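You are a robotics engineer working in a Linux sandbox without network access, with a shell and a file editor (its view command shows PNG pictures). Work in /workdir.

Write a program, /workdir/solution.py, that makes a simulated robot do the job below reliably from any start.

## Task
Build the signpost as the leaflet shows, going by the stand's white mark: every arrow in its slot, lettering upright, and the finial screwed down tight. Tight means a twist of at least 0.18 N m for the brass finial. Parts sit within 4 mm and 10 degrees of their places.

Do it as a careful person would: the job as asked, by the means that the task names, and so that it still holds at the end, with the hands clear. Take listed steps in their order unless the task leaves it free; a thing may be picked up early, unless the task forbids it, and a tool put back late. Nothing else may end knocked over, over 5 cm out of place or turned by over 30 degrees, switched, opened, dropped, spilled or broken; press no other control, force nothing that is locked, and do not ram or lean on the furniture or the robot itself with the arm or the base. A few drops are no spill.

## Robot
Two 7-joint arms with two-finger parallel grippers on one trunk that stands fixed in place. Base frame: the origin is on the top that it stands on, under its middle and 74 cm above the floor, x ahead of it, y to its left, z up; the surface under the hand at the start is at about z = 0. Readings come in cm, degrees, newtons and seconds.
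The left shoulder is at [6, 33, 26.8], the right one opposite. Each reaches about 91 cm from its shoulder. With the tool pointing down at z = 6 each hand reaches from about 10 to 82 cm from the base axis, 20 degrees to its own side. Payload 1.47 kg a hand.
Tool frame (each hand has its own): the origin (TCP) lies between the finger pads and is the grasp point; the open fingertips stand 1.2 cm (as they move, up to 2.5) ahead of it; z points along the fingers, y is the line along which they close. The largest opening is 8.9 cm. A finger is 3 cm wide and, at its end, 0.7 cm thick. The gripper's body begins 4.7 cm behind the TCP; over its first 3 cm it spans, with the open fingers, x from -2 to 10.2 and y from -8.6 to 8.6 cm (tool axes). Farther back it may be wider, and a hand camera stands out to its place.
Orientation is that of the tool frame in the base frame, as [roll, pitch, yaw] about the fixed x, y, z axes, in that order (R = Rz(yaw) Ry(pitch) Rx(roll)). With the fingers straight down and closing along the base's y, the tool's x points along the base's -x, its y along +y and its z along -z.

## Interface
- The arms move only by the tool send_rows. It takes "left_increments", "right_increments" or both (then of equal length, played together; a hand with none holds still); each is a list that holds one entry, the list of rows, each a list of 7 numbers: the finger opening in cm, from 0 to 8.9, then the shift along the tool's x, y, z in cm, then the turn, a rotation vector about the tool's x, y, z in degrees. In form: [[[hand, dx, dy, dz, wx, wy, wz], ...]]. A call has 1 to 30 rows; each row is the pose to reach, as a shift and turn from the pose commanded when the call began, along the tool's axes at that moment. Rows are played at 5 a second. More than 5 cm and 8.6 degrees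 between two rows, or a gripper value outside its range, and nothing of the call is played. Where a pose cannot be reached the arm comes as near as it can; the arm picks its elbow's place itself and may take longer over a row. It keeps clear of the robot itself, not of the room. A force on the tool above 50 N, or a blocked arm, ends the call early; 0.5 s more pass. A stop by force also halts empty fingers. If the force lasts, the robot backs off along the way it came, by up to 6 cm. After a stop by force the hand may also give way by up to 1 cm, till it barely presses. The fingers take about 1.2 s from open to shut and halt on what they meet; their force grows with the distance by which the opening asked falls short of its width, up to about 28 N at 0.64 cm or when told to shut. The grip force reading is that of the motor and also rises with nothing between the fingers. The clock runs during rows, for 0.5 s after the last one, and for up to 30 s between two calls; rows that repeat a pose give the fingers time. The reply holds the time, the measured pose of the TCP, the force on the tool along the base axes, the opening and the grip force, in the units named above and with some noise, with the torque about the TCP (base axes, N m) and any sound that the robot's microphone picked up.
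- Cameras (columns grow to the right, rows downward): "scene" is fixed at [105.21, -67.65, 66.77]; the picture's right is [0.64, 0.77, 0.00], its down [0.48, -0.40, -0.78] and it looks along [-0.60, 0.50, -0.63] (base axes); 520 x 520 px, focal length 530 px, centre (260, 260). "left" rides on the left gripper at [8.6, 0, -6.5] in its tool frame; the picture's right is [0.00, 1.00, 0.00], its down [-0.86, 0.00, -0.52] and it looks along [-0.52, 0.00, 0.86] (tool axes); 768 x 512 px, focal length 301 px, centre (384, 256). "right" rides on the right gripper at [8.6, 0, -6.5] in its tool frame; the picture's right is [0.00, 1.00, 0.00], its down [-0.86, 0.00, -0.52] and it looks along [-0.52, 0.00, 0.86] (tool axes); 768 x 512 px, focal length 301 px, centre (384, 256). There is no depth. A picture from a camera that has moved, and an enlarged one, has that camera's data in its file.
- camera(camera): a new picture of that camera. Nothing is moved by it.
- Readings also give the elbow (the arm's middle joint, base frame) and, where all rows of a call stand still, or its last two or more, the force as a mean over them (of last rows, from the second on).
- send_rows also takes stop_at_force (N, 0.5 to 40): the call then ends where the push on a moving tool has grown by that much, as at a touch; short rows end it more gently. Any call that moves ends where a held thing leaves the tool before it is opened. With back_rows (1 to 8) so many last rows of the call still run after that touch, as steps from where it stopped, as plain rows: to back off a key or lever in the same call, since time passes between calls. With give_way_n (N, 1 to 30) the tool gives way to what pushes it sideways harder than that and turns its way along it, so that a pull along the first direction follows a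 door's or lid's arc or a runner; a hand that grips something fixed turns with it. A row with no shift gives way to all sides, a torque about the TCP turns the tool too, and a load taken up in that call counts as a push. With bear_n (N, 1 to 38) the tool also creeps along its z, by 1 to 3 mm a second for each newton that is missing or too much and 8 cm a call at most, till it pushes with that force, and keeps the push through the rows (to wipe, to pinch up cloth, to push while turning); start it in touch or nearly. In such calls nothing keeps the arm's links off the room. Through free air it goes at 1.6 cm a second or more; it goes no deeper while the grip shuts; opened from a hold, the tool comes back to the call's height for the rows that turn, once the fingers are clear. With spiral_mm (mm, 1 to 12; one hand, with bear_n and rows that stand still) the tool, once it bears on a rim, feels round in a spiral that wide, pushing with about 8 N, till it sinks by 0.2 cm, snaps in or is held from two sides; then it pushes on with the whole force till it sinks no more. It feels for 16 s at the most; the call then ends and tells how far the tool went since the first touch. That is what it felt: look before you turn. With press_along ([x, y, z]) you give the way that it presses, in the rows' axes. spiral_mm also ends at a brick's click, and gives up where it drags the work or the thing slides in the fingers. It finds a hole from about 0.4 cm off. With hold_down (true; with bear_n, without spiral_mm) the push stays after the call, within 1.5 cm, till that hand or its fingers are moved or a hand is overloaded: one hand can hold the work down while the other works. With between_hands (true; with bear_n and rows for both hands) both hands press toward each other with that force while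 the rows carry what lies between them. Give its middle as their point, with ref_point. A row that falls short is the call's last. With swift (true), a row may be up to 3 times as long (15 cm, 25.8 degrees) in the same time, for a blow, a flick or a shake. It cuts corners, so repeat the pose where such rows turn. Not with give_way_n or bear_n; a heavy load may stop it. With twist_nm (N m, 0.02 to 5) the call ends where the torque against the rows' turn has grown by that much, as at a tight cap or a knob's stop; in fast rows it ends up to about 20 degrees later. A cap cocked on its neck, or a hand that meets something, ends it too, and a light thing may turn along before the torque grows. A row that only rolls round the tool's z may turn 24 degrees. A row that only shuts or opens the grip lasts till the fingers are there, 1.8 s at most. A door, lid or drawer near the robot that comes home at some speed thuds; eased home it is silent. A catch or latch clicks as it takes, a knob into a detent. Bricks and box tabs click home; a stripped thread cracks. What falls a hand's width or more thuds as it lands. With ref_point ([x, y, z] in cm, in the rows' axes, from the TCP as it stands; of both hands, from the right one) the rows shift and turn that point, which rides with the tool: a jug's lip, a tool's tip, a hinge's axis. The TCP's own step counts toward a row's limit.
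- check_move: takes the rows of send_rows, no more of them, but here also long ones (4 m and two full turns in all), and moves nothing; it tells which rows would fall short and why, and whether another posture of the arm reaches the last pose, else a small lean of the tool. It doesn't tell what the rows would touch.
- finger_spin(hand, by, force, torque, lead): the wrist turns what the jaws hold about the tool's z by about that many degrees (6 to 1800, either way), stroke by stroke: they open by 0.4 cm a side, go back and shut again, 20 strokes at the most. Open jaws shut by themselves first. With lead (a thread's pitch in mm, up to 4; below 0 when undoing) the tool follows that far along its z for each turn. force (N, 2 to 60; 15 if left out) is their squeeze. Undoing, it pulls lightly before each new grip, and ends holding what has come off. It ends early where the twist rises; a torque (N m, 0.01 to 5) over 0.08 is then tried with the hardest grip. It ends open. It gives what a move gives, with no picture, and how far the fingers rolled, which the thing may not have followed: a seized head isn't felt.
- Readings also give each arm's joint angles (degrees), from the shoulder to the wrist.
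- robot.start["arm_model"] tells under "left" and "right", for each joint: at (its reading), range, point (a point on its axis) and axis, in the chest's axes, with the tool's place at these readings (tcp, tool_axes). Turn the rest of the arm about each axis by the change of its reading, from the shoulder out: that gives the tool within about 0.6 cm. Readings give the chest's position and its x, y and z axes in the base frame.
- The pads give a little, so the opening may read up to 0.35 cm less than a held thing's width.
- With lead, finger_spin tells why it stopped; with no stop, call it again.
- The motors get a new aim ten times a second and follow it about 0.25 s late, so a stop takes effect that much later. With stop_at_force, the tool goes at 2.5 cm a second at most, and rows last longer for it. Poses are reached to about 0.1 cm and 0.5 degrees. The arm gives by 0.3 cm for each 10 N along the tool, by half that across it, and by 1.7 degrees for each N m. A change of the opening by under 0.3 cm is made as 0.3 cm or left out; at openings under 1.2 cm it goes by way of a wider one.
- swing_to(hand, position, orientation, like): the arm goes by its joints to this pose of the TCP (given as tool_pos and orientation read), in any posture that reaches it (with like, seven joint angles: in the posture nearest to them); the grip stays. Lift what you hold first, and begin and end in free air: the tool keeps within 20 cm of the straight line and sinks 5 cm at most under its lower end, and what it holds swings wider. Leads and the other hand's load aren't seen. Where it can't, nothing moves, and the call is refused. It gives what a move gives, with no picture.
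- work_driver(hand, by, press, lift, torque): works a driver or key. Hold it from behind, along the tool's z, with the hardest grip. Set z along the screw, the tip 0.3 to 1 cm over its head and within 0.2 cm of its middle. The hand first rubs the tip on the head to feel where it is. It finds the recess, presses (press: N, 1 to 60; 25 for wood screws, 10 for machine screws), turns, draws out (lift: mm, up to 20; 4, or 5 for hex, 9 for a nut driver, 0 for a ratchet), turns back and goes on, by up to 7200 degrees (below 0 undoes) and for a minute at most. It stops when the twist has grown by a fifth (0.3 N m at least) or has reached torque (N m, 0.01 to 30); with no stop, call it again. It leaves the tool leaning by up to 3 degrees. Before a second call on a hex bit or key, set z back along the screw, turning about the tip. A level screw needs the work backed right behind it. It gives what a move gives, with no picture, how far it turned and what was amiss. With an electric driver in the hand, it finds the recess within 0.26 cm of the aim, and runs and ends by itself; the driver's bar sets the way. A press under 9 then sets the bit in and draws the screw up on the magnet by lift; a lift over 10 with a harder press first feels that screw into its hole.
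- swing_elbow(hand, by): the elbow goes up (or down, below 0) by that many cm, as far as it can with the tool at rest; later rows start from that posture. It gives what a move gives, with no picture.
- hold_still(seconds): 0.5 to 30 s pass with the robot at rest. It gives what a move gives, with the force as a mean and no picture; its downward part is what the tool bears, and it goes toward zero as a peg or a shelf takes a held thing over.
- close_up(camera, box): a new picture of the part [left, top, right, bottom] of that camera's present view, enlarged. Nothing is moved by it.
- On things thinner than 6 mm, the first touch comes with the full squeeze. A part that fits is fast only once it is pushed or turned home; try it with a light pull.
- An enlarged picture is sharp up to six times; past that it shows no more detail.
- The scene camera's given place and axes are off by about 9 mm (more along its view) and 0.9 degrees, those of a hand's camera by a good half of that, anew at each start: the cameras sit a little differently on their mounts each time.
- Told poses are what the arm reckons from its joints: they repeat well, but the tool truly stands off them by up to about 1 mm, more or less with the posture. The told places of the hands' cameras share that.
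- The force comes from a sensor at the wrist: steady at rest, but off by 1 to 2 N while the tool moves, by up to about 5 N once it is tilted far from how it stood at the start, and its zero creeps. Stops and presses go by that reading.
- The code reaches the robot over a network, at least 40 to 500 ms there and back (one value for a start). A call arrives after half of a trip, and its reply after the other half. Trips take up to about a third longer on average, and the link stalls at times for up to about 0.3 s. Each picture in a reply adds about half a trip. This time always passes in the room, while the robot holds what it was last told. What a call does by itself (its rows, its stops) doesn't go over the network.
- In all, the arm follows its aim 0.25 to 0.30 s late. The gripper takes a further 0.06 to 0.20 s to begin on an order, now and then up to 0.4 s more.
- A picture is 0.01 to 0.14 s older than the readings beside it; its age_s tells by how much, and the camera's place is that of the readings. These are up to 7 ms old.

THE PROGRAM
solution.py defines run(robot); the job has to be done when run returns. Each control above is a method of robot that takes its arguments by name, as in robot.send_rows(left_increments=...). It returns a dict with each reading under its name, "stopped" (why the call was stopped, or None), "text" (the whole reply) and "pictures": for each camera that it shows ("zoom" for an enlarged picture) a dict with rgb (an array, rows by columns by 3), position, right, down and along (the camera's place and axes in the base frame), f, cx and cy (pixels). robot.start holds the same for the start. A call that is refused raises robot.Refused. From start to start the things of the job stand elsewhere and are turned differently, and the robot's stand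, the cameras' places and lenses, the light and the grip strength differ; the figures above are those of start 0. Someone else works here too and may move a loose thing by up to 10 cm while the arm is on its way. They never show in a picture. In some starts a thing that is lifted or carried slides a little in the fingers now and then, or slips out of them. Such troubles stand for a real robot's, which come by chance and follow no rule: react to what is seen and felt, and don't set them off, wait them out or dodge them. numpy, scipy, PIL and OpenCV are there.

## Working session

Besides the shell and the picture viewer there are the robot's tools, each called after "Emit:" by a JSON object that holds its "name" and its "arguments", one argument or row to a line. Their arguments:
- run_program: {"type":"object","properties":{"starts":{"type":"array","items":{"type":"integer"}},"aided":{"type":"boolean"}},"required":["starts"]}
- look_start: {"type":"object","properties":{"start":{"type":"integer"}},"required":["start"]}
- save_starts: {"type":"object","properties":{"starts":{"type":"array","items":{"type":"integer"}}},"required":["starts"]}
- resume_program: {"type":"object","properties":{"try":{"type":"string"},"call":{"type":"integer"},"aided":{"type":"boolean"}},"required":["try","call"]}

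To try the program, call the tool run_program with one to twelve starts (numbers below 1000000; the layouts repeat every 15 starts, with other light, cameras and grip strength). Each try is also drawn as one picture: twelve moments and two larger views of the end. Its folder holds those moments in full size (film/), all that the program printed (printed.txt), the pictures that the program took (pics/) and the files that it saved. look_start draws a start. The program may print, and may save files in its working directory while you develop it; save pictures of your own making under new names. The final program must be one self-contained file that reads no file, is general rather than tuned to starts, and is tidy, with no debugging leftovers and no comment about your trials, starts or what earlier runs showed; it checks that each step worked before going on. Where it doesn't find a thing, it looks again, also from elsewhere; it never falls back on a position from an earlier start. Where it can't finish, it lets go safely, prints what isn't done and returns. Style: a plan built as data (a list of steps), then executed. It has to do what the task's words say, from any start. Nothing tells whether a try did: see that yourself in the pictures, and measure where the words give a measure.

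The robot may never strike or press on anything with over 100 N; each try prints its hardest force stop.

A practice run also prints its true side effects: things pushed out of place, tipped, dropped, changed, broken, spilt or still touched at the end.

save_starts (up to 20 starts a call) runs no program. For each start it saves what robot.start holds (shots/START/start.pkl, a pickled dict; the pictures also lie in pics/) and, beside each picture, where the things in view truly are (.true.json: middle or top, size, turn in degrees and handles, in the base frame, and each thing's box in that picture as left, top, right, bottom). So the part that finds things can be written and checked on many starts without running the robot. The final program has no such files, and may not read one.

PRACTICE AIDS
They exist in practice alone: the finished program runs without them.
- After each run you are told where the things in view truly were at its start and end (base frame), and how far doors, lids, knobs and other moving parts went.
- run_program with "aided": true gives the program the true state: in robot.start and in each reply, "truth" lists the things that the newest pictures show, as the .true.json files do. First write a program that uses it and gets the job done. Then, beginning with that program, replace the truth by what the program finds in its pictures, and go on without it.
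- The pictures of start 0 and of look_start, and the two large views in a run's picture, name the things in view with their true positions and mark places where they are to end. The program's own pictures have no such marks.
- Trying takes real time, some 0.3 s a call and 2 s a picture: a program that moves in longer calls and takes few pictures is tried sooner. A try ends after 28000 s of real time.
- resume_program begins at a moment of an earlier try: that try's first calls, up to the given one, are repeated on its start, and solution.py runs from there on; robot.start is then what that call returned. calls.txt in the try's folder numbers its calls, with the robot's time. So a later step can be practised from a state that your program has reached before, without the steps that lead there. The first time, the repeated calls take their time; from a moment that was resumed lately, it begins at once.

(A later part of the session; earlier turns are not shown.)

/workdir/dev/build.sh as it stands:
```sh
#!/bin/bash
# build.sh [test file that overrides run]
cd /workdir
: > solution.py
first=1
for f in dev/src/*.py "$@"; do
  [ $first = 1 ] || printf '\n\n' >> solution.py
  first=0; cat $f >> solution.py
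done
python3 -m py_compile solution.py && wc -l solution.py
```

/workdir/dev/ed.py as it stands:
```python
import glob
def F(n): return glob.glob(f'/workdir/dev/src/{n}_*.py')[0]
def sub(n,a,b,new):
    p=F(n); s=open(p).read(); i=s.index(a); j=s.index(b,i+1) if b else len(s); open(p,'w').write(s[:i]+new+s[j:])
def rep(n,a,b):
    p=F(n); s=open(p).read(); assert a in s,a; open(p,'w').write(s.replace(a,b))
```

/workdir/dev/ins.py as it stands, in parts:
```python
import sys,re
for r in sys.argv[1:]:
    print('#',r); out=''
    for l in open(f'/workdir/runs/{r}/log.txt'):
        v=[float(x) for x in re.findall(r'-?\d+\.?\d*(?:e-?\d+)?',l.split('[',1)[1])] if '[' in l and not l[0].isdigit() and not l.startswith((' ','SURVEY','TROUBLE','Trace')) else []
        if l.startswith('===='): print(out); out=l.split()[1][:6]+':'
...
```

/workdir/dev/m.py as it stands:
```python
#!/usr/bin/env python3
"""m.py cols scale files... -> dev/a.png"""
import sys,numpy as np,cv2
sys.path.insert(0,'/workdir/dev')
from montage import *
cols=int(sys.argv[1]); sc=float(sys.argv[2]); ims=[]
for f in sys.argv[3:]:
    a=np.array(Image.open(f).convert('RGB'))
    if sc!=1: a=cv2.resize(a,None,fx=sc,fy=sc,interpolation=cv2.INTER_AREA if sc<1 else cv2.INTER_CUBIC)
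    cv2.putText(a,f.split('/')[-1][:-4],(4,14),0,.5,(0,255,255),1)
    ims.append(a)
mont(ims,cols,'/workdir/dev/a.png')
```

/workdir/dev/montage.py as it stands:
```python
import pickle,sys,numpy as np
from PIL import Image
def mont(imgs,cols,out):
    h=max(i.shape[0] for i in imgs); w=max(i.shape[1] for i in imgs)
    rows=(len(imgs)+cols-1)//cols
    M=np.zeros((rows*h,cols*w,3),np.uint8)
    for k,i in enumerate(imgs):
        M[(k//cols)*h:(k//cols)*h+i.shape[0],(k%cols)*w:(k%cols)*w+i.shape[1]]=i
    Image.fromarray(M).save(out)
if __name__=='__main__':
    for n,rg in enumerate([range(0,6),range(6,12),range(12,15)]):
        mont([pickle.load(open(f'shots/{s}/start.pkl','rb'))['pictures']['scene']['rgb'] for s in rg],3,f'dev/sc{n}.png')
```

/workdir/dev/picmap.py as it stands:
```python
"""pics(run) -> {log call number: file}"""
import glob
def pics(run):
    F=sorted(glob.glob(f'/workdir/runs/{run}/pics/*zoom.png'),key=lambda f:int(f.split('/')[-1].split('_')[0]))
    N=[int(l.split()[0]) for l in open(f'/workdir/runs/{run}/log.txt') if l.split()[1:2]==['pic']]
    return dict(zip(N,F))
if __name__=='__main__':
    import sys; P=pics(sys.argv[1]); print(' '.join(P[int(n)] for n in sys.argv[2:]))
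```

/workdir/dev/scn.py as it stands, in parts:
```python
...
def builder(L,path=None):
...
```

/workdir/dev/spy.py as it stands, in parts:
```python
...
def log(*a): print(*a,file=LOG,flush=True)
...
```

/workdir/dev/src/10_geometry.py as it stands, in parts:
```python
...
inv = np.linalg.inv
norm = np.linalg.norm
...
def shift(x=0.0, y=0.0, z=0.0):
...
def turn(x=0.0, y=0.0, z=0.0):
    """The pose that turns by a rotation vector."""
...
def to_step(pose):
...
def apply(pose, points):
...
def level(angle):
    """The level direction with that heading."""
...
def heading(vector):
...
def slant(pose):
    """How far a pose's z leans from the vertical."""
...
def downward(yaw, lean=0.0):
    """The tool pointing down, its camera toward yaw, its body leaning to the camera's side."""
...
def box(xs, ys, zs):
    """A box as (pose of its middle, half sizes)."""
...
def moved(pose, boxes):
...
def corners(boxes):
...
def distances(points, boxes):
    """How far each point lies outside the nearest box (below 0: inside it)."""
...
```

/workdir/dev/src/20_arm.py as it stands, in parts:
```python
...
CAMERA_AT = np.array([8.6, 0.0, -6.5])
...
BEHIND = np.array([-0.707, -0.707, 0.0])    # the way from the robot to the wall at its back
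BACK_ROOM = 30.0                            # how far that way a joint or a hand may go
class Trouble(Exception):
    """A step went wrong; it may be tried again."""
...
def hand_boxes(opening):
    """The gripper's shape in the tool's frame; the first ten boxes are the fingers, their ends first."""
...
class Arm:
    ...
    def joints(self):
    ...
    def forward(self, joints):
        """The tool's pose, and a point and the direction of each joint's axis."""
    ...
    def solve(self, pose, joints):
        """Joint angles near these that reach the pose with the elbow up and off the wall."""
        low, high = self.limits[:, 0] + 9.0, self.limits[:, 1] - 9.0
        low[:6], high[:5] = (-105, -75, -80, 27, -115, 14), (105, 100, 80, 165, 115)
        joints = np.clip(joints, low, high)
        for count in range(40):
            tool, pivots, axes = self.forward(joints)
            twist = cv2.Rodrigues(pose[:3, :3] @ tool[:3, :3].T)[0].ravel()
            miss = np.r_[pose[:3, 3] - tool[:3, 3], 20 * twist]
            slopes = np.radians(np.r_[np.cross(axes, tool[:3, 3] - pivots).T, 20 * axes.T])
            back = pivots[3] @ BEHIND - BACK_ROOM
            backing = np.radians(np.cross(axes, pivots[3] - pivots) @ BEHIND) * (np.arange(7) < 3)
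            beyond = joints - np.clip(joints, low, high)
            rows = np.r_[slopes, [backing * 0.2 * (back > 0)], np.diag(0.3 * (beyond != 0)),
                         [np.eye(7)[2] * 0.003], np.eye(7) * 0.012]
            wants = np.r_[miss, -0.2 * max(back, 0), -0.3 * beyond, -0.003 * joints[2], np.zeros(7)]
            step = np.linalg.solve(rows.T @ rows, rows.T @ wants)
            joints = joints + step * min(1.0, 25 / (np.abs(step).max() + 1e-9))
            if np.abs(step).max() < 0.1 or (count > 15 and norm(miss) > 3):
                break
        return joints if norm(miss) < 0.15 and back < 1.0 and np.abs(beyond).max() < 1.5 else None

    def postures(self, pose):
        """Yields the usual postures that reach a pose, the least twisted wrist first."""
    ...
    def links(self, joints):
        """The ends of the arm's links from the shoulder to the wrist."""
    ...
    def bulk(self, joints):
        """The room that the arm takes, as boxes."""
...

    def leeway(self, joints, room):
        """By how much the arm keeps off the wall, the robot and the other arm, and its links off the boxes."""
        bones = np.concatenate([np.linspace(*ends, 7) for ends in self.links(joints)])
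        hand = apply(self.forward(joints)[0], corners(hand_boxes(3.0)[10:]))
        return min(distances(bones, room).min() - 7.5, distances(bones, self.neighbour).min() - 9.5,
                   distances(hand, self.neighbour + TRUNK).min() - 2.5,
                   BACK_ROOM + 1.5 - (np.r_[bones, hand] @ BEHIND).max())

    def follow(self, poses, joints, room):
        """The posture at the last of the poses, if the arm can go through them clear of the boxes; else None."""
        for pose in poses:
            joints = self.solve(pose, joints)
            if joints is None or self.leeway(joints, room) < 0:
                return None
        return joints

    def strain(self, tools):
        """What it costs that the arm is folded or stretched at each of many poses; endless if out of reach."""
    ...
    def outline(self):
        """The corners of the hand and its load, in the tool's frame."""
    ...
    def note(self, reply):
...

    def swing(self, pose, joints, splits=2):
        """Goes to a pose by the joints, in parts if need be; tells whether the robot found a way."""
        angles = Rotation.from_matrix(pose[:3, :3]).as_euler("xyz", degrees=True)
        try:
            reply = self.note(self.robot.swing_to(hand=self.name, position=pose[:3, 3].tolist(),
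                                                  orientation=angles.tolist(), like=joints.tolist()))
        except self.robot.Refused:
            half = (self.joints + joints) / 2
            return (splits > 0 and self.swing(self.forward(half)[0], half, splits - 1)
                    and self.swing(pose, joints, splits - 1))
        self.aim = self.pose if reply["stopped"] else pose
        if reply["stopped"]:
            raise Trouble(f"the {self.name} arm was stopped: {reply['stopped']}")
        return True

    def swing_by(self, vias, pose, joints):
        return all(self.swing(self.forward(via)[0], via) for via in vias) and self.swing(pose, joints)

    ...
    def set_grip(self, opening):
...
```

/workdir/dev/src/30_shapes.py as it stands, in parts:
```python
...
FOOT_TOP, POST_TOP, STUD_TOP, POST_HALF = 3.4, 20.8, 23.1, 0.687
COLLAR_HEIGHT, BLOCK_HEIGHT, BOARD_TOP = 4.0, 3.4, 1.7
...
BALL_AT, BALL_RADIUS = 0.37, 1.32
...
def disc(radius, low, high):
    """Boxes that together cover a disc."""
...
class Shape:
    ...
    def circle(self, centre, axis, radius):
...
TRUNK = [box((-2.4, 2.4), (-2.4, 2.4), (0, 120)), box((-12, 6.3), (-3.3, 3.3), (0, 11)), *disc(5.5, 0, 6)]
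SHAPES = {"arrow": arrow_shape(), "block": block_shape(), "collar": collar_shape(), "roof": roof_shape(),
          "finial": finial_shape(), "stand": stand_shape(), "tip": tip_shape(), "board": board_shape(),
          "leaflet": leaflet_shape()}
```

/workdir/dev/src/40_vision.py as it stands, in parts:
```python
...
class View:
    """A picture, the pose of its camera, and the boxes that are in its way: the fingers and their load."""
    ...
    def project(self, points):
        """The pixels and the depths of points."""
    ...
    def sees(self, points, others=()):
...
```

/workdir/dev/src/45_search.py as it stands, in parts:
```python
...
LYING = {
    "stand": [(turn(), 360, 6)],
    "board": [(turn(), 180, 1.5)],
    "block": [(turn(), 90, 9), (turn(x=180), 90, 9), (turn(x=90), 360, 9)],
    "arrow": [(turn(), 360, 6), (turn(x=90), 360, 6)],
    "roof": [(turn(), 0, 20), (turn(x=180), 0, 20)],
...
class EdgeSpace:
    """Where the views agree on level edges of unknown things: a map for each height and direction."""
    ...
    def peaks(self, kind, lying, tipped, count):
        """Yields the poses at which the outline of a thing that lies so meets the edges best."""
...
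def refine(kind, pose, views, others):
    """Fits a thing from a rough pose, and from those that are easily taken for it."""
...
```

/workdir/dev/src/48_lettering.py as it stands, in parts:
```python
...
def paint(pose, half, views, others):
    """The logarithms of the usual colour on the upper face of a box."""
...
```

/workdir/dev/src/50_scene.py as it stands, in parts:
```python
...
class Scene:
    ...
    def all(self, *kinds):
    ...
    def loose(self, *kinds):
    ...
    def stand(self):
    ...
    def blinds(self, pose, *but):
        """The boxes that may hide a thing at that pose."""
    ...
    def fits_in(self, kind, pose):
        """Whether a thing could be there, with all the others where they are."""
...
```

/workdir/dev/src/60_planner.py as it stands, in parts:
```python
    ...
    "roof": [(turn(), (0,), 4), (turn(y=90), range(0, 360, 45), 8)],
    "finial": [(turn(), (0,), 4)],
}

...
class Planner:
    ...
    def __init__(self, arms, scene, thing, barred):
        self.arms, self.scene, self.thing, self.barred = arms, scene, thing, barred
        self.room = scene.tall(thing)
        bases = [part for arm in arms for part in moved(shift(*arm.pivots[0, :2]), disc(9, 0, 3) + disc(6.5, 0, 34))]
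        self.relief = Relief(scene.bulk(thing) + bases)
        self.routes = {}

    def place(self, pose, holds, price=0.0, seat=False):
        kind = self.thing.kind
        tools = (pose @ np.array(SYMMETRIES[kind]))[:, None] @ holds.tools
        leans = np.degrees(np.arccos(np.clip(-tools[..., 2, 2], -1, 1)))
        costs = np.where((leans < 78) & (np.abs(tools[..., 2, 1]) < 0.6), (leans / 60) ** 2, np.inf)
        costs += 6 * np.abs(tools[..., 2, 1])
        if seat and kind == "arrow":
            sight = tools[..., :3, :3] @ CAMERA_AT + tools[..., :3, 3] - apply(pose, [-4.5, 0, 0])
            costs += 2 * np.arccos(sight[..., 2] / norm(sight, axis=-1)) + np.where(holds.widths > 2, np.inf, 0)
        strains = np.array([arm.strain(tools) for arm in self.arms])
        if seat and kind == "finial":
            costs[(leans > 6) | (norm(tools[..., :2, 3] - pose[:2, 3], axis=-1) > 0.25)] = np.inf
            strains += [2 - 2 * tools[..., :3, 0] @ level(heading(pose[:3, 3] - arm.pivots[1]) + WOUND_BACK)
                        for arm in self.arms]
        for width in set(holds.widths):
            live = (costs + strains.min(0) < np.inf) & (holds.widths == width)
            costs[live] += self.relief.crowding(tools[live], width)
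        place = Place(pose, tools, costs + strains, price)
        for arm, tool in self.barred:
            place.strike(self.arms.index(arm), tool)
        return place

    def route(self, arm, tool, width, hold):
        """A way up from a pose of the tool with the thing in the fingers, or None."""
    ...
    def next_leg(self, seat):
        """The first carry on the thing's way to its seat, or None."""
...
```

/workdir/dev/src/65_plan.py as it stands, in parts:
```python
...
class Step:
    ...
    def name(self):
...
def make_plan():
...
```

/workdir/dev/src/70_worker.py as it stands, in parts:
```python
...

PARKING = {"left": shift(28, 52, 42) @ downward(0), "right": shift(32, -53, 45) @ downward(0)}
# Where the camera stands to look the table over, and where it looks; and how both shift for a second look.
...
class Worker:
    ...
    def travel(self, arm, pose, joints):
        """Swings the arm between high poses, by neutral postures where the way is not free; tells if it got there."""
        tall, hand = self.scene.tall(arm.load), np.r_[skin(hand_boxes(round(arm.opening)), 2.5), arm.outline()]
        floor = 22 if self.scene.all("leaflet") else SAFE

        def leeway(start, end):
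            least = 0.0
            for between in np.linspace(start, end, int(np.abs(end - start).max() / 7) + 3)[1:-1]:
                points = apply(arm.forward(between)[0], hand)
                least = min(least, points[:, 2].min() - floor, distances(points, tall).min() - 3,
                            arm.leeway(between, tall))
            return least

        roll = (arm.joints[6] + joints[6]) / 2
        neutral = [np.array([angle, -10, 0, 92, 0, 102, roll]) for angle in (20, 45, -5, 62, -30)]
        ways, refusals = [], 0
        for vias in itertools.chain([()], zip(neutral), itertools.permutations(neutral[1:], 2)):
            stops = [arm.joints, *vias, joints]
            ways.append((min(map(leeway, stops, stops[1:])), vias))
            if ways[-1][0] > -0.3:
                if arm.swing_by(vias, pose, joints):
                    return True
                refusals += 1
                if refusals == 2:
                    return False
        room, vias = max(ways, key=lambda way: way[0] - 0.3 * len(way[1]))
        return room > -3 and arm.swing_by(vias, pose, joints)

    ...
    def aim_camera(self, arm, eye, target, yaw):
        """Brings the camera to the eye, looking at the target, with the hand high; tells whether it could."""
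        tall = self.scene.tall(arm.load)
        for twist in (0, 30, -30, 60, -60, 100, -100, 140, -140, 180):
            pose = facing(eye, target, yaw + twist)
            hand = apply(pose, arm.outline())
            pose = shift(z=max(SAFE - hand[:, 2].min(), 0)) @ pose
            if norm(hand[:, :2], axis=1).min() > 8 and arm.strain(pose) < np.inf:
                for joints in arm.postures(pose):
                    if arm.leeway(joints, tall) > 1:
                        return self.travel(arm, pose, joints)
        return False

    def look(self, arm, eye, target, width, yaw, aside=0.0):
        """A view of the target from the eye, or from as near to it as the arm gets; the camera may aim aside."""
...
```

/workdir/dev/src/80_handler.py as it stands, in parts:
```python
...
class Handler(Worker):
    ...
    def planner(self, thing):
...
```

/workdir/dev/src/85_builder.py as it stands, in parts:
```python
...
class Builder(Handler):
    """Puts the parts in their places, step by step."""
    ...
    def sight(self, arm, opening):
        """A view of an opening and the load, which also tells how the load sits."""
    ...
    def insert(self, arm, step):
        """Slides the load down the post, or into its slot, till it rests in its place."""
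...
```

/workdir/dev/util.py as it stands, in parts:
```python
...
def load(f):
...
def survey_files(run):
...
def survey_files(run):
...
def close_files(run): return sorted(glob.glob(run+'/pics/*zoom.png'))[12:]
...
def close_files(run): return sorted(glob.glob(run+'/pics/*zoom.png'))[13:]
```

```bash
cd /workdir && grep -v '^[0-9]' runs/022_start1/log.txt | sed 's/  */ /g' | cut -c1-420
```

```text
right 23 13 5 -45 -30 J [ 79. 31. 0. 106. -27. 64. 142.] lee 1.5 | right hand would fall short: row 4, 5, 6, 7, 8 (row 4: the arm would meet the other arm; short by 2.6 cm and 0.0 degrees; no clear posture reaches the last pose from here; it does with the tool turned by [1.0, 14.0, -5.0] degrees about the base axes)
right 23 13 5 -45 -15 J [ 75. 24. -1. 116. -17. 49. 132.] lee 4.3 | every row is in reach
right 21 14 5 -45 -30 J [ 82. 32. 1. 104. -26. 65. 143.] lee -0.4 | right hand would fall short: row 2, 3, 4, 5, 6, 7, 8 (row 2: the arm would meet the other arm; short by 1.8 cm and 0.0 degrees; no clear posture reaches the last pose from here; it does with the tool turned by [18.0, -18.0, 15.0] degrees about the base axes)
right 21 14 5 135 30 no travel -0.5
right 3.9 6.4 3 45 30 J [ 83. 23. 0. 123. 21. 60. 24.] lee -1.2 | right hand would fall short: row 7, 8 (row 7: the arm would meet the robot's body; short by 0.4 cm and 0.0 degrees; another posture of the arm reaches the last pose)
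right 3.9 6.4 3 -135 -30 J [ 83. 23. 0. 123. 21. 60. -156.] lee -3.7 | right hand would fall short: row 7, 8 (row 7: the arm would meet the robot's body; short by 0.5 cm and 0.0 degrees; another posture of the arm reaches the last pose)
right 3.9 6.4 3 -150 -45 J [ 76. 29. -0. 118. 33. 71. -155.] lee -1.9 | right hand would fall short: row 7, 8 (row 7: the arm would meet the robot's body; short by 0.5 cm and 0.0 degrees; no clear posture reaches the last pose from here)
right 5 6.5 3 -135 -30 J [ 82. 23. 0. 122. 20. 61. -157.] lee -2.6 | every row is in reach
right 6 7 3 -135 -22 J [ 83. 19. 1. 127. 17. 52. -154.] lee -2.7 | every row is in reach
right 1.3 7.7 3 -135 -35 J [ 86. 28. -0. 116. 24. 66. -155.] lee -2.3 | right hand would fall short: row 2, 3, 4, 5, 6, 7, 8 (row 2: the arm would meet the other arm; short by 1.4 cm and 0.0 degrees; no clear posture reaches the last pose from here; it does with the tool turned by [9.0, 9.0, -9.0] degrees about the base axes)
right 1.3 7.7 3 -150 -45 J [ 80. 30. 0. 116. 35. 70. -153.] lee -1.7 | right hand would fall short: row 8 (row 8: the arm would meet the robot's body; short by 3.5 cm and 0.0 degrees; no clear posture reaches the last pose from here; it does with the tool turned by [15.0, -26.0, 0.0] degrees about the base axes)
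right 10.7 -7.1 3 -30 15 J None lee None | every row is in reach
right 10.7 -7.1 3 150 -15 J None lee None | every row is in reach
right 10.7 -7.1 3 -45 0 J [ 16. -35. 78. 165. 60. 40. 83.] lee -1.6 | every row is in reach
right 10.7 -7.1 3 45 10 J [ 71. -8. 7. 163. 11. 33. 22.] lee -1.4 | every row is in reach
right 79 -31 2.6 77 0 no high IK
right 78 -30 2.6 0 -10 no high IK
right 80 -31 2.6 0 -20 J [ 2. 55. -0. 74. -1. 30. 2.] lee 12.4 | every row is in reach
left 3.9 6.4 3 45 30 J None lee None | left hand would fall short: row 7, 8 (row 7: the arm would meet the robot's body; short by 0.4 cm and 0.0 degrees; another posture of the arm reaches the last pose)
left 3.9 6.4 3 -135 -30 no travel -3.7
left 3.9 6.4 3 -120 -22 J None lee None | left hand would fall short: row 8 (row 8: the arm would meet the robot's body; short by 3.5 cm and 0.0 degrees; no clear posture reaches the last pose from here; it does with the tool turned by [-14.0, -3.0, 4.0] degrees about the base axes)
left 1.3 7.7 3 -100 -20 no travel -2.9
left 1.3 7.7 3 80 20 J None lee None | left hand would fall short: row 5, 6, 7, 8 (row 5: the arm would meet the robot's body; short by 2.0 cm and 0.0 degrees; another posture of the arm reaches the last pose)
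left 1.3 7.7 3 -135 -35 no travel -2.3
left 5 6.5 3 -135 -22 J None lee None | every row is in reach
left 23 13 5 -45 -30 no travel 14.4
left 23 13 5 -45 0 no travel 14.6
```

```bash
cd /workdir && cat > dev/t_probe.py <<'E'
import re
def run(robot):
    w=Builder(robot); r,l=w.right,w.left
    log(r.limits.round().tolist())
    w.park(l); r.set_grip(0)
    def rows(arm,poses): return {arm.name+'_increments':[[[float(arm.grip),*map(float,to_step(inv(arm.aim)@p))] for p in poses]]}
    def depth(arm,centre,way,z,lean,roll=0):
        """smallest distance of the fingertip from the centre that is accepted"""
        def pose(d): return shift(*(np.array([*centre,z])+d*level(way)))@downward(way+180,-lean)@turn(z=roll)@shift(z=-2.45)
        ds=np.r_[20,16,np.arange(14,1,-.5)]
        t=robot.check_move(**rows(arm,[shift(z=max(0,30-z))@pose(20)]+[pose(d) for d in ds]))['text']
        m=re.search(r'\(row (\d+): ([^;]*)',t)
        return (f'{ds[max(int(m[1])-3,0)]:.1f}'+('!' if int(m[1])<3 else '')+m[2][-4:]) if m else 'free'
    p=shift(30,0,35)@downward(180); w.travel(r,p,next(r.postures(p)))
    for way in (-20,0,25,50):
        log('pole',way,[(z,depth(r,(0,0),way,z,70)) for z in (1,4,6,8,10,12,15,20,30,45)])
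    for way in (0,25,50,70): log('pole lean30',way,[(z,depth(r,(0,0),way,z,30)) for z in (.3,2,4,6,8,12,20)])
    for way in (0,25,50): log('pole lean0',way,[(z,depth(r,(0,0),way,z,0)) for z in (.3,4,12,20)])
    p=shift(35,15,35)@downward(90); w.travel(r,p,next(r.postures(p)))
    for park in (None,(6,62,42,90),(-15,58,42,130),(36,40,42,0)):
        if park:
            p=shift(*park[:3])@downward(park[3])
            if not w.travel(l,p,next(l.postures(p))): log('no',park); continue
        log('left at',l.joints.round())
        for way in (-75,-50,-25): log('  base',way,[(z,depth(r,(6,33),way,z,70)) for z in (2,10,20,27,35,45)])
E
dev/build.sh dev/spy.py dev/t_probe.py
```

```text
2175 solution.py
```

Emit:
{"name": "run_program", "arguments": {
  "starts": [1],
  "aided": true
}}

```text
start 1: the program ran to its end; ended at 87 s after 160 calls; force stops 0; side effects: none; picture: runs/023_start1/film.png
truly, at the start (base frame, cm): signpost stand middle [46.3, -11.4, 11.6], turned 16.0 degrees; post collar middle [62.2, -21.2, 3.7], turned 135.0 degrees; slotted block middle [55.9, -27.6, 3.4], turned 139.0 degrees; slotted block middle [38.3, 7.9, 3.4], turned -118.0 degrees; slotted block middle [49.5, -33.9, 3.4], turned 132.0 degrees; slotted block middle [29.7, -2.7, 3.4], turned -103.0 degrees; arrow sign middle [28.4, 9.1, 3.0], turned -52.0 degrees; arrow sign middle [68.1, -32.3, 3.0], turned 135.0 degrees; arrow sign middle [18.4, 3.5, 3.0], turned 126.0 degrees; arrow sign middle [60.7, -39.6, 3.0], turned 135.0 degrees; arrow sign middle [31.2, 15.4, 3.0], turned -61.0 degrees; arrow sign middle [72.4, -27.1, 3.0], turned -114.0 degrees; arrow sign middle [55.6, -45.1, 3.0], turned 10.0 degrees; arrow sign middle [23.9, 7.1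, 3.0], turned 126.0 degrees; arrow sign middle [66.4, -36.4, 3.0], turned -44.0 degrees; brass finial middle [12.7, 0.7, 3.4], turned 135.0 degrees
truly, at the end (base frame, cm): signpost stand middle [46.3, -11.4, 11.6], turned 16.0 degrees; post collar middle [62.2, -21.2, 3.7], turned 135.0 degrees; slotted block middle [55.9, -27.6, 3.4], turned 139.0 degrees; slotted block middle [38.3, 7.9, 3.4], turned -118.0 degrees; slotted block middle [49.5, -33.9, 3.4], turned 132.0 degrees; slotted block middle [29.7, -2.7, 3.4], turned -103.0 degrees; arrow sign middle [28.4, 9.1, 3.0], turned -52.0 degrees; arrow sign middle [68.1, -32.3, 3.0], turned 135.0 degrees; arrow sign middle [18.4, 3.5, 3.0], turned 126.0 degrees; arrow sign middle [60.7, -39.6, 3.0], turned 135.0 degrees; arrow sign middle [31.2, 15.4, 3.0], turned -61.0 degrees; arrow sign middle [72.4, -27.1, 3.0], turned -114.0 degrees; arrow sign middle [55.6, -45.1, 3.0], turned 10.0 degrees; arrow sign middle [23.9, 7.1, 3.0], turned 126.0 degrees; arrow sign middle [66.4, -36.4, 3.0], turned -44.0 degrees; post roof middle [19.4, -9.8, 2.4], turned -64.0 degrees
```

```bash
cd /workdir && grep -v '^[0-9]' runs/023_start1/log.txt | sed "s/  */ /g; s/'//g; s/), (/ | /g" | cut -c1-220
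```

```text
[[-175.0, 175.0], [-116.0, 118.0], [-175.0, 175.0], [-3.0, 181.0], [-175.0, 175.0], [-95.0, 178.0], [-175.0, 175.0]]
pole -20 [(1, 5.0body | 4, 5.5body | 6, 5.0body | 8, 3.5body | 10, 3.0body | 12, free | 15, free | 20, free | 30, free | 45, free)]
pole 0 [(1, 5.0body | 4, 5.5body | 6, 5.0body | 8, 3.5body | 10, 3.0body | 12, free | 15, free | 20, free | 30, free | 45, free)]
pole 25 [(1, 5.0body | 4, 5.5body | 6, 5.0body | 8, 3.5body | 10, 3.0body | 12, free | 15, free | 20, free | 30, free | 45, 20.0!ched)]
pole 50 [(1, 20.0!ched | 4, 20.0!ched | 6, 20.0!ched | 8, 20.0!ched | 10, 20.0!ched | 12, 20.0!ched | 15, 20.0!ched | 20, 20.0!ched | 30, 20.0!ched | 45, 20.0!ched)]
pole lean30 0 [(0.3, 5.5body | 2, 6.5body | 4, 6.5body | 6, 4.5body | 8, 4.5body | 12, 2.5body | 20, free)]
pole lean30 25 [(0.3, 5.5body | 2, 6.5body | 4, 6.5body | 6, 4.5body | 8, 4.5body | 12, 2.5body | 20, free)]
pole lean30 50 [(0.3, 20.0! arm | 2, 20.0! arm | 4, 20.0! arm | 6, 20.0! arm | 8, 20.0! arm | 12, 20.0! arm | 20, 20.0! arm)]
pole lean30 70 [(0.3, 20.0! arm | 2, 20.0! arm | 4, 20.0! arm | 6, 20.0! arm | 8, 20.0! arm | 12, 20.0! arm | 20, 20.0! arm)]
pole lean0 0 [(0.3, 13.0body | 4, 11.5body | 12, 9.5body | 20, 7.5body)]
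pole lean0 25 [(0.3, 13.0body | 4, 11.5body | 12, 9.5body | 20, 7.5body)]
pole lean0 50 [(0.3, 20.0! arm | 4, 20.0! arm | 12, 20.0! arm | 20, 20.0! arm)]
left at [-42. -33. 0. 115. 0. 98. -41.]
 base -75 [(2, 7.5body | 10, 6.5body | 20, 9.0 arm | 27, 14.0 arm | 35, 16.0 arm | 45, 5.5 arm)]
 base -50 [(2, 8.5body | 10, 7.5body | 20, 11.0 arm | 27, 16.0 arm | 35, 13.0 arm | 45, free)]
 base -25 [(2, 9.0body | 10, 8.0body | 20, 8.0 arm | 27, 12.5 arm | 35, 6.5 arm | 45, free)]
left at [-90. -33. -0. 115. -0. 98. -0.]
 base -75 [(2, 7.5body | 10, 6.5body | 20, 7.5 arm | 27, 8.5 arm | 35, 13.5 arm | 45, 20.0 arm)]
 base -50 [(2, 8.5body | 10, 7.5body | 20, 10.0 arm | 27, 10.5 arm | 35, 16.0 arm | 45, 14.0 arm)]
 base -25 [(2, 9.0body | 10, 8.0body | 20, 9.5 arm | 27, 14.0 arm | 35, 16.0 arm | 45, 4.0 arm)]
left at [-102. -28. -18. 110. -9. 97. 10.]
 base -75 [(2, 7.5body | 10, 6.5body | 20, 7.0 arm | 27, 8.0 arm | 35, 12.0 arm | 45, 16.0 arm)]
 base -50 [(2, 8.5body | 10, 7.5body | 20, 8.5 arm | 27, 8.0 arm | 35, 16.0 arm | 45, 16.0 arm)]
 base -25 [(2, 9.0body | 10, 8.0body | 20, 9.0 arm | 27, 12.0 arm | 35, 16.0 arm | 45, 8.0 arm)]
left at [-12. -30. -0. 113. -0. 97. -13.]
 base -75 [(2, 7.5body | 10, 7.0 arm | 20, 11.0 arm | 27, 16.0 arm | 35, 12.5 arm | 45, free)]
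 base -50 [(2, 8.5body | 10, 7.5body | 20, 7.0 arm | 27, 11.5 arm | 35, 6.5 arm | 45, free)]
 base -25 [(2, 9.0body | 10, 8.0body | 20, 7.0 arm | 27, 8.5 arm | 35, free | 45, free)]
```

```bash
cd /workdir && cat > dev/t_probe.py <<'E'
def run(robot):
    w=Builder(robot); r,l=w.right,w.left
    w.park(l)
    for eye,t,yaw in (((45,5,45),(0,70,20),-55),((38,-8,42),(0,0,15),-10),((22,14,42),(0,0,12),35)):
        w.look(r,np.array(eye,float),np.array(t,float),150 if t[1] else 50,yaw)
E
dev/build.sh dev/spy.py dev/t_probe.py
```

```text
2155 solution.py
```

Emit:
{"name": "run_program", "arguments": {
  "starts": [4],
  "aided": true
}}

```text
start 4: the program ran to its end; ended at 13 s after 7 calls; force stops 0; side effects: none; picture: runs/024_start4/film.png
truly, at the start (base frame, cm): signpost stand middle [43.2, -15.5, 11.6], turned -164.0 degrees; post collar middle [62.2, -21.2, 3.7], turned 135.0 degrees; slotted block middle [55.9, -27.6, 3.4], turned 139.0 degrees; slotted block middle [36.1, 5.7, 3.4], turned 14.0 degrees; slotted block middle [49.5, -33.9, 3.4], turned 132.0 degrees; slotted block middle [30.4, -3.0, 3.4], turned 113.0 degrees; arrow sign middle [23.7, 12.6, 3.0], turned 140.0 degrees; arrow sign middle [68.1, -32.3, 3.0], turned 135.0 degrees; arrow sign middle [60.7, -39.6, 3.0], turned 135.0 degrees; arrow sign middle [25.7, 19.1, 3.0], turned 85.0 degrees; arrow sign middle [74.8, -28.2, 3.0], turned -35.0 degrees; arrow sign middle [56.9, -46.0, 3.0], turned 28.0 degrees; arrow sign middle [20.4, 8.6, 3.0], turned 140.0 degrees; arrow sign middle [64.4, -35.9, 3.0], turned 135.0 degrees; post roof middle [24.1, -8.3, 2.4], turned 63.0 degrees; leaflet middle [34.9, -52.9, 13.3], turned 142.0 degrees
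truly, at the end (base frame, cm): signpost stand middle [43.2, -15.5, 11.6], turned -164.0 degrees; post collar middle [62.2, -21.2, 3.7], turned 135.0 degrees; slotted block middle [55.9, -27.6, 3.4], turned 139.0 degrees; slotted block middle [36.1, 5.7, 3.4], turned 14.0 degrees; slotted block middle [49.5, -33.9, 3.4], turned 132.0 degrees; slotted block middle [30.4, -3.0, 3.4], turned 113.0 degrees; arrow sign middle [23.7, 12.6, 3.0], turned 140.0 degrees; arrow sign middle [68.1, -32.3, 3.0], turned 135.0 degrees; arrow sign middle [18.1, 0.3, 3.0], turned -31.0 degrees; arrow sign middle [60.7, -39.6, 3.0], turned 135.0 degrees; arrow sign middle [25.7, 19.1, 3.0], turned 85.0 degrees; arrow sign middle [74.8, -28.2, 3.0], turned -35.0 degrees; arrow sign middle [56.9, -46.0, 3.0], turned 28.0 degrees; arrow sign middle [20.4, 8.6, 3.0], turned 140.0 degrees; arrow sign middle [64.4, -35.9, 3.0], turned 135.0 degrees; post roof middle [24.1, -8.3, 2.4], turned 63.0 degrees
```

```bash
cd /workdir && python3 dev/m.py 2 1 runs/024_start4/pics/*zoom.png runs/024_start4/pics/000_scene.png && echo ok
```

```text
ok
```

View /workdir/dev/a.png

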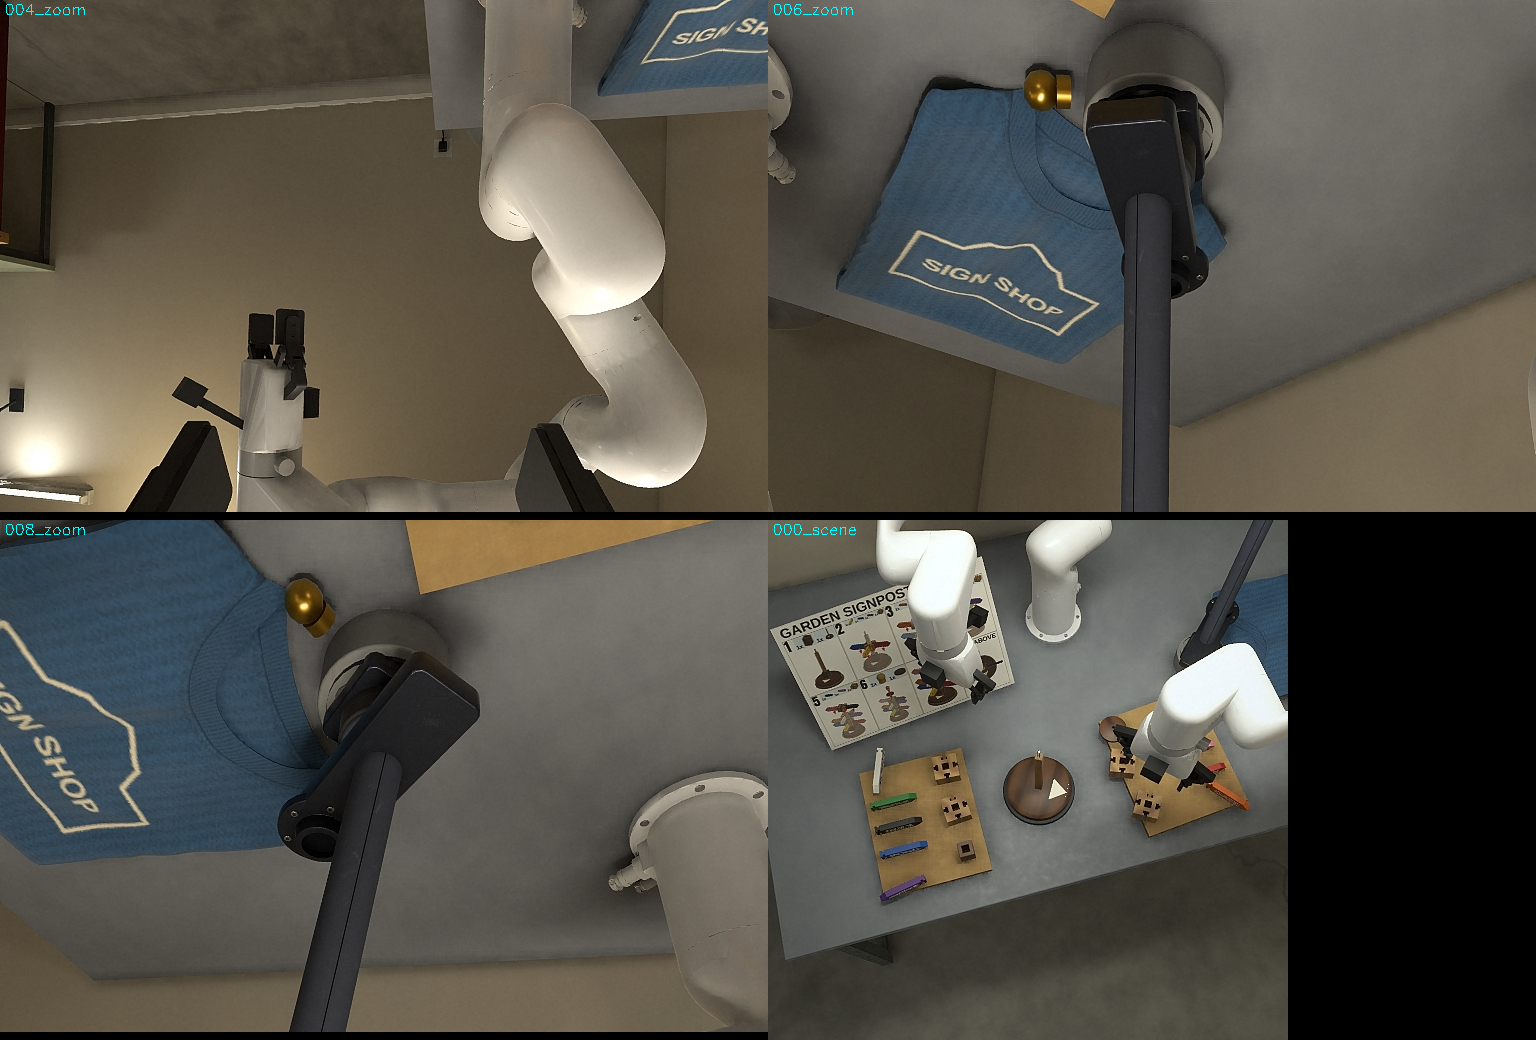

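```bash
cd /workdir && cat > dev/t_x.py <<'E'
import sys; sys.path.insert(0,'/workdir/dev')
from util import *
np.set_printoptions(suppress=True,precision=1)
A,B,C=[load(f'runs/024_start4/pics/00{k}_zoom.png') for k in (4,6,8)]
def ray(p,u,v): return p['position'],p['along']+p['right']*(u-p['cx'])/p['f']+p['down']*(v-p['cy'])/p['f']
def tri(a,b):
    (p,d),(q,e)=a,b; t=np.linalg.lstsq(np.c_[d,-e],q-p,rcond=None)[0]; return (p+d*t[0]+q+e*t[1])/2,np.linalg.norm(p+d*t[0]-q-e*t[1]).round(1)
def onz(r,z): p,d=r; return p+d*(z-p[2])/d[2]
print('corner1',tri(ray(B,319,129),ray(C,422,150)),'corner2',tri(ray(B,406,122),ray(C,479,193)))
print('mast foot',tri(ray(B,379,198),ray(C,378,238)))
def plane(p,a,b): o,d=ray(p,*a); _,e=ray(p,*b); n=np.cross(d,e); return n,n@o
(n1,c1),(n2,c2)=plane(B,(379,200),(378,510)),plane(C,(378,240),(318,510))
for z in (12,20,30,45): print(z,np.linalg.solve([n1[:2],n2[:2]],[c1-n1[2]*z,c2-n2[2]*z]))
L=np.array([-.707,.707,0]); Bk=np.array([-.707,-.707,0])
for uv in ((100,124),(400,100)): x=onz(ray(A,*uv),-74); print('floor line',x,x@L)
for uv in ((435,128),(760,112),(425,5)): x=onz(ray(A,*uv),0); print('table',x,x@L,x@Bk)
x=onz(ray(B,412,427),0); print('table corner',x,x@L,x@Bk)
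for uv in ((230,380),(210,510)): p,d=ray(B,*uv); print('room corner ray',p,d/np.linalg.norm(d[:2]))
E
python3 dev/t_x.py
```

```text
corner1 (array([ 7. ,  2.6, 11.4]), np.float64(0.3)) corner2 (array([ 6.4, -2.3, 10.7]), np.float64(0.0))
mast foot (array([-0.3,  0.6, 10.2]), np.float64(0.0))
12 [-0.7  0.5]
20 [-2.7  0.5]
30 [-5.2  0.4]
45 [-9.   0.4]
floor line [ 48.1 273.2 -74. ] 159.15411705381555
floor line [-68.8 159.6 -74. ] 161.507582480271
table [-9.3 66.6  0. ] 53.63203278180962 -40.51336569379025
table [-53.2  26.8   0. ] 56.532463183864905 18.630301679909252
table [11.4 45.5  0. ] 24.113135407910015 -40.223017566427146
table corner [-68.1   7.8   0. ] 53.687316874209166 42.6503582054038
room corner ray [38.  -8.1 42.1] [-0.9  0.4 -0.4]
room corner ray [38.  -8.1 42.1] [-0.9  0.4 -0.2]
```

```bash
cd /workdir
python3 - <<'E'
import sys; sys.path.insert(0,'/workdir/dev')
from ed import *
sub(30,'TRUNK = ','SHAPES = ','''# The robot's own middle: its mast, which leans back, the mast's bracket, and its foot.
TRUNK = [*moved(shift(-0.3, 0.4, 10) @ turn(y=-14.2), [box((-2, 2), (-2, 2), (0, 100))]),
         box((-12, 6.9), (-2.8, 2.8), (0, 11.5)), *disc(5.2, 0, 6.3)]
''')
rep(20,'(105, 100, 80, 165, 115)','(105, 100, 80, 170, 115)')
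sub(20,'    def leeway(self','    def follow(','''    def leeway(self, joints, room):
        """By how much the arm keeps off the wall, the robot and the other arm, and its links off the boxes."""
        bones = np.concatenate([np.linspace(*ends, 7) for ends in self.links(joints)])
        hand = apply(self.forward(joints)[0], corners(hand_boxes(3.0)[10:]))
        return min(distances(bones, room).min() - 7.5, distances(bones, self.neighbour).min() - 9.0,
                   distances(hand, self.neighbour).min() - 2.5,
                   3 * (BACK_ROOM + 1.5 - (np.r_[bones, hand] @ BEHIND).max()))

''')
sub(20,'    def swing(self','    def swing_by(','''    def swing_to(self, pose, joints):
        angles = Rotation.from_matrix(pose[:3, :3]).as_euler("xyz", degrees=True)
        reply = self.note(self.robot.swing_to(hand=self.name, position=pose[:3, 3].tolist(),
                                              orientation=angles.tolist(), like=joints.tolist()))
        self.aim = self.pose if reply["stopped"] else pose
        return reply["stopped"]

    def swing(self, pose, joints, splits=2):
        """Goes to a pose by the joints, in parts if need be; tells whether the robot found a way."""
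        start, stopped = (self.pose, self.joints), None
        try:
            stopped = self.swing_to(pose, joints)
            if stopped and (self.grips_load or not self.load):
                self.swing_to(*start)
        except self.robot.Refused:
            half = (self.joints + joints) / 2
            if not stopped:
                return (splits > 0 and self.swing(self.forward(half)[0], half, splits - 1)
                        and self.swing(pose, joints, splits - 1))
        if stopped:
            raise Trouble(f"the {self.name} arm was stopped: {stopped}")
        return True

''')
rep(70,'"left": shift(28, 52, 42) @ downward(0)','"left": shift(0, 78, 42) @ downward(60)')
sub(70,'        def leeway(start, end):','        roll = ','''        def clearance(posture):
            points = apply(arm.forward(posture)[0], hand)
            return min(points[:, 2].min() - floor, distances(points, tall).min() - 3, arm.leeway(posture, tall))

        def leeway(start, end):
            count = int(np.abs(end - start).max() / 7) + 3
            return min(map(clearance, np.linspace(start, end, count)[1:-1])) - tightest

        tightest = min(0, clearance(arm.joints), max(clearance(joints), -2))
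''')
rep(70,'''        room, vias = max(ways, key=lambda way: way[0] - 0.3 * len(way[1]))
        return room > -3 and''','''        room, vias = max(ways, key=lambda way: way[0] - 0.3 * len(way[1]))
        return room + tightest > -3 and''')
rep(70,'''            if norm(hand[:, :2], axis=1).min() > 8 and arm.strain(pose) < np.inf:''','''            if distances(hand, TRUNK).min() > 6 and slant(pose) > 135 and arm.strain(pose) < np.inf:''')
rep(60,'''    "finial": [(turn(), (0,), 4)],
}''','''    "finial": [(turn(), (0,), 4), (turn(y=84), range(0, 360, 45), 6)],
}''')
rep(60,'disc(9, 0, 3) + disc(6.5, 0, 34)','disc(9, 0, 3) + disc(7.5, 0, 34)')
rep(60,'''            sight = tools[..., :3, :3] @ CAMERA_AT + tools[..., :3, 3] - apply(pose, [-4.5, 0, 0])
            costs += 2 * np.arccos(sight[..., 2] / norm(sight, axis=-1)) + np.where(holds.widths > 2, np.inf, 0)
''','''            sight = tools[..., :3, :3] @ CAMERA_AT + tools[..., :3, 3] - apply(pose, [-4.5, 0, 0])
            costs += 2 * np.arccos(sight[..., 2] / norm(sight, axis=-1)) + np.where(holds.widths > 2, np.inf, 0)
            costs += 6 * (sight @ pose[:3, 0] < -1.2) * (pose[2, 3] < POST_TOP - BLOCK_HEIGHT)
''')
E
cat > dev/t_plan.py <<'E'
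"""offline: plan the whole build on saved scenes: t_plan.py L... (ONLY=name)"""
import sys; sys.path.insert(0,'/workdir/dev')
from scn import *
for L in map(int,sys.argv[1:]):
    w=builder(L); sc=w.scene; print('##',L)
    for step in make_plan():
        things=[t for t in sc.loose(step.kind) if t.colour==step.colour]
        if not things: print(step,'MISSING'); continue
        th=min(things,key=lambda t:norm(t.at-sc.stand.at)); seat=sc.stand.pose@step.seat; line=f'{step.colour or step.kind} {th.at}'
        if not os.environ.get('ONLY') or (step.colour or step.kind) in os.environ['ONLY']:
          for k in range(5):
            t0=time.time(); p=w.planner(th); leg=p.next_leg(seat)
            if leg is None: line+=f' NO WAY {time.time()-t0:.0f}s'; break
            T=leg.route.tool; lean=np.degrees(np.arctan2(T[2,0],-T[2,2]))
            line+=f' | {leg.arm.name[0]}{" DRAG" if getattr(leg,"dragged",0) else ""} c{p.cost:.1f} lean{-lean:.0f} yaw{heading(T[:3,0]):.0f} {time.time()-t0:.0f}s'
            if leg.stage is None: break
            th.pose=leg.stage; line+=f' to{th.at}/{slant(th.pose):.0f}'
          if os.environ.get('V') or k or leg is None or p.cost>5 or leg.arm.name=='left': print(line,flush=True)
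        th.pose,th.seat=seat,step.seat
E
dev/build.sh dev/spy.py && cat > dev/t_x.py <<'E'
import sys; sys.path.insert(0,'/workdir/dev')
from scn import *
w=builder(5); print(next(w.left.postures(PARKING['left'])))
run='runs/014_start5'; S,C,Lf=survey_files(run)
views=[View(load(f),w.right) for f in S]
sc=w.scene; sc.things=[t for t in sc.things if t.kind!='finial']; 
space=EdgeSpace(views,0.3,[b.pose for b in sc.all('board')],sc.bulk(*sc.all('board')))
for ly in LYING['finial']:
    for pose in space.peaks('finial',ly,False,4):
        f=refine('finial',pose,views,sc.blinds(pose)); c=paint(f.pose@shift(z=BALL_AT),(0.8,)*3,views,sc.blinds(pose)); print(f.pose[:3,3],round(slant(f.pose)),round(f.score,2),f.count,np.round(c,2).tolist(),sc.fits_in('finial',f.pose))
E
python3 dev/t_x.py; cd /workdir; rm -f log.txt
```

```text
2160 solution.py
[-97.6  -1.9   0.   87.4   0.   94.5 -37.6]
[6.2 5.8 1.1] 17 0.62 212 [5.11, 4.77, 3.66] False
[7.7 5.7 3.3] 0 0.36 254 [4.85, 4.53, 3.7] True
[-26.7  17.2   1.6] 0 0.46 57 [4.91, 4.91, 4.91] True
[ 1.3 15.7  1.6] 0 0.45 155 [4.3, 4.57, 4.77] True
[6.4 6.  1.2] 86 0.51 338 [5.13, 4.81, 3.74] True
[7.3 5.7 1.8] 97 0.4 290 [5.02, 4.68, 3.5] False
[ 2.1 14.8  1.5] 91 0.23 207 [4.3, 4.56, 4.75] True
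[ 65.6 -29.9   2.2] 99 0.35 242 [4.16, 4.14, 4.33] False
```

```bash
cd /workdir && cat > dev/t_x.py <<'E'
import sys; sys.path.insert(0,'/workdir/dev')
from scn import *
w=builder(5); run='runs/014_start5'; S,C,Lf=survey_files(run)
views=[View(load(f),w.right) for f in S]
sc=w.scene; sc.things=[t for t in sc.things if t.kind!='finial']
at=np.array([6.4,6,1.2])
close=[View(load(f),w.right) for f in close_files(run)]
close=[v for v in close if v.sees(at[None]).all()]; print(len(close))
ims=[]
best=None
for yaw in range(0,360,30):
    pose=shift(*at)@turn(z=yaw)@turn(y=84); f=refine('finial',pose,close or views,sc.blinds(pose))
    if best is None or f.score>best.score: best=f
print(best.score,best.count,best.pose[:3,3],best.pose[:3,2])
for v in ([x for x in views if x.sees(at[None]).all()]+close)[:8]:
    u,d=v.project(at); r=int(4*v.f/d); k=240/(2*r)
    M=np.array([[k,0,120-k*u[0]],[0,k,120-k*u[1]]]); a=cv2.warpAffine(v.rgb,M,(240,240),flags=cv2.INTER_CUBIC); b=a.copy()
    for p in v.outline(SHAPES['finial'],best.pose,sc.blinds(best.pose))[1]: cv2.circle(b,tuple(np.int32(M@[*p,1])),1,(0,255,255),-1)
    ims.append(np.r_[a,b])
mont(ims,8,'/workdir/dev/a.png')
E
python3 dev/t_x.py
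```

```text
2
0.7765856100735518 179 [6.5 6.  1.3] [-0.8 -0.6  0.1]
```

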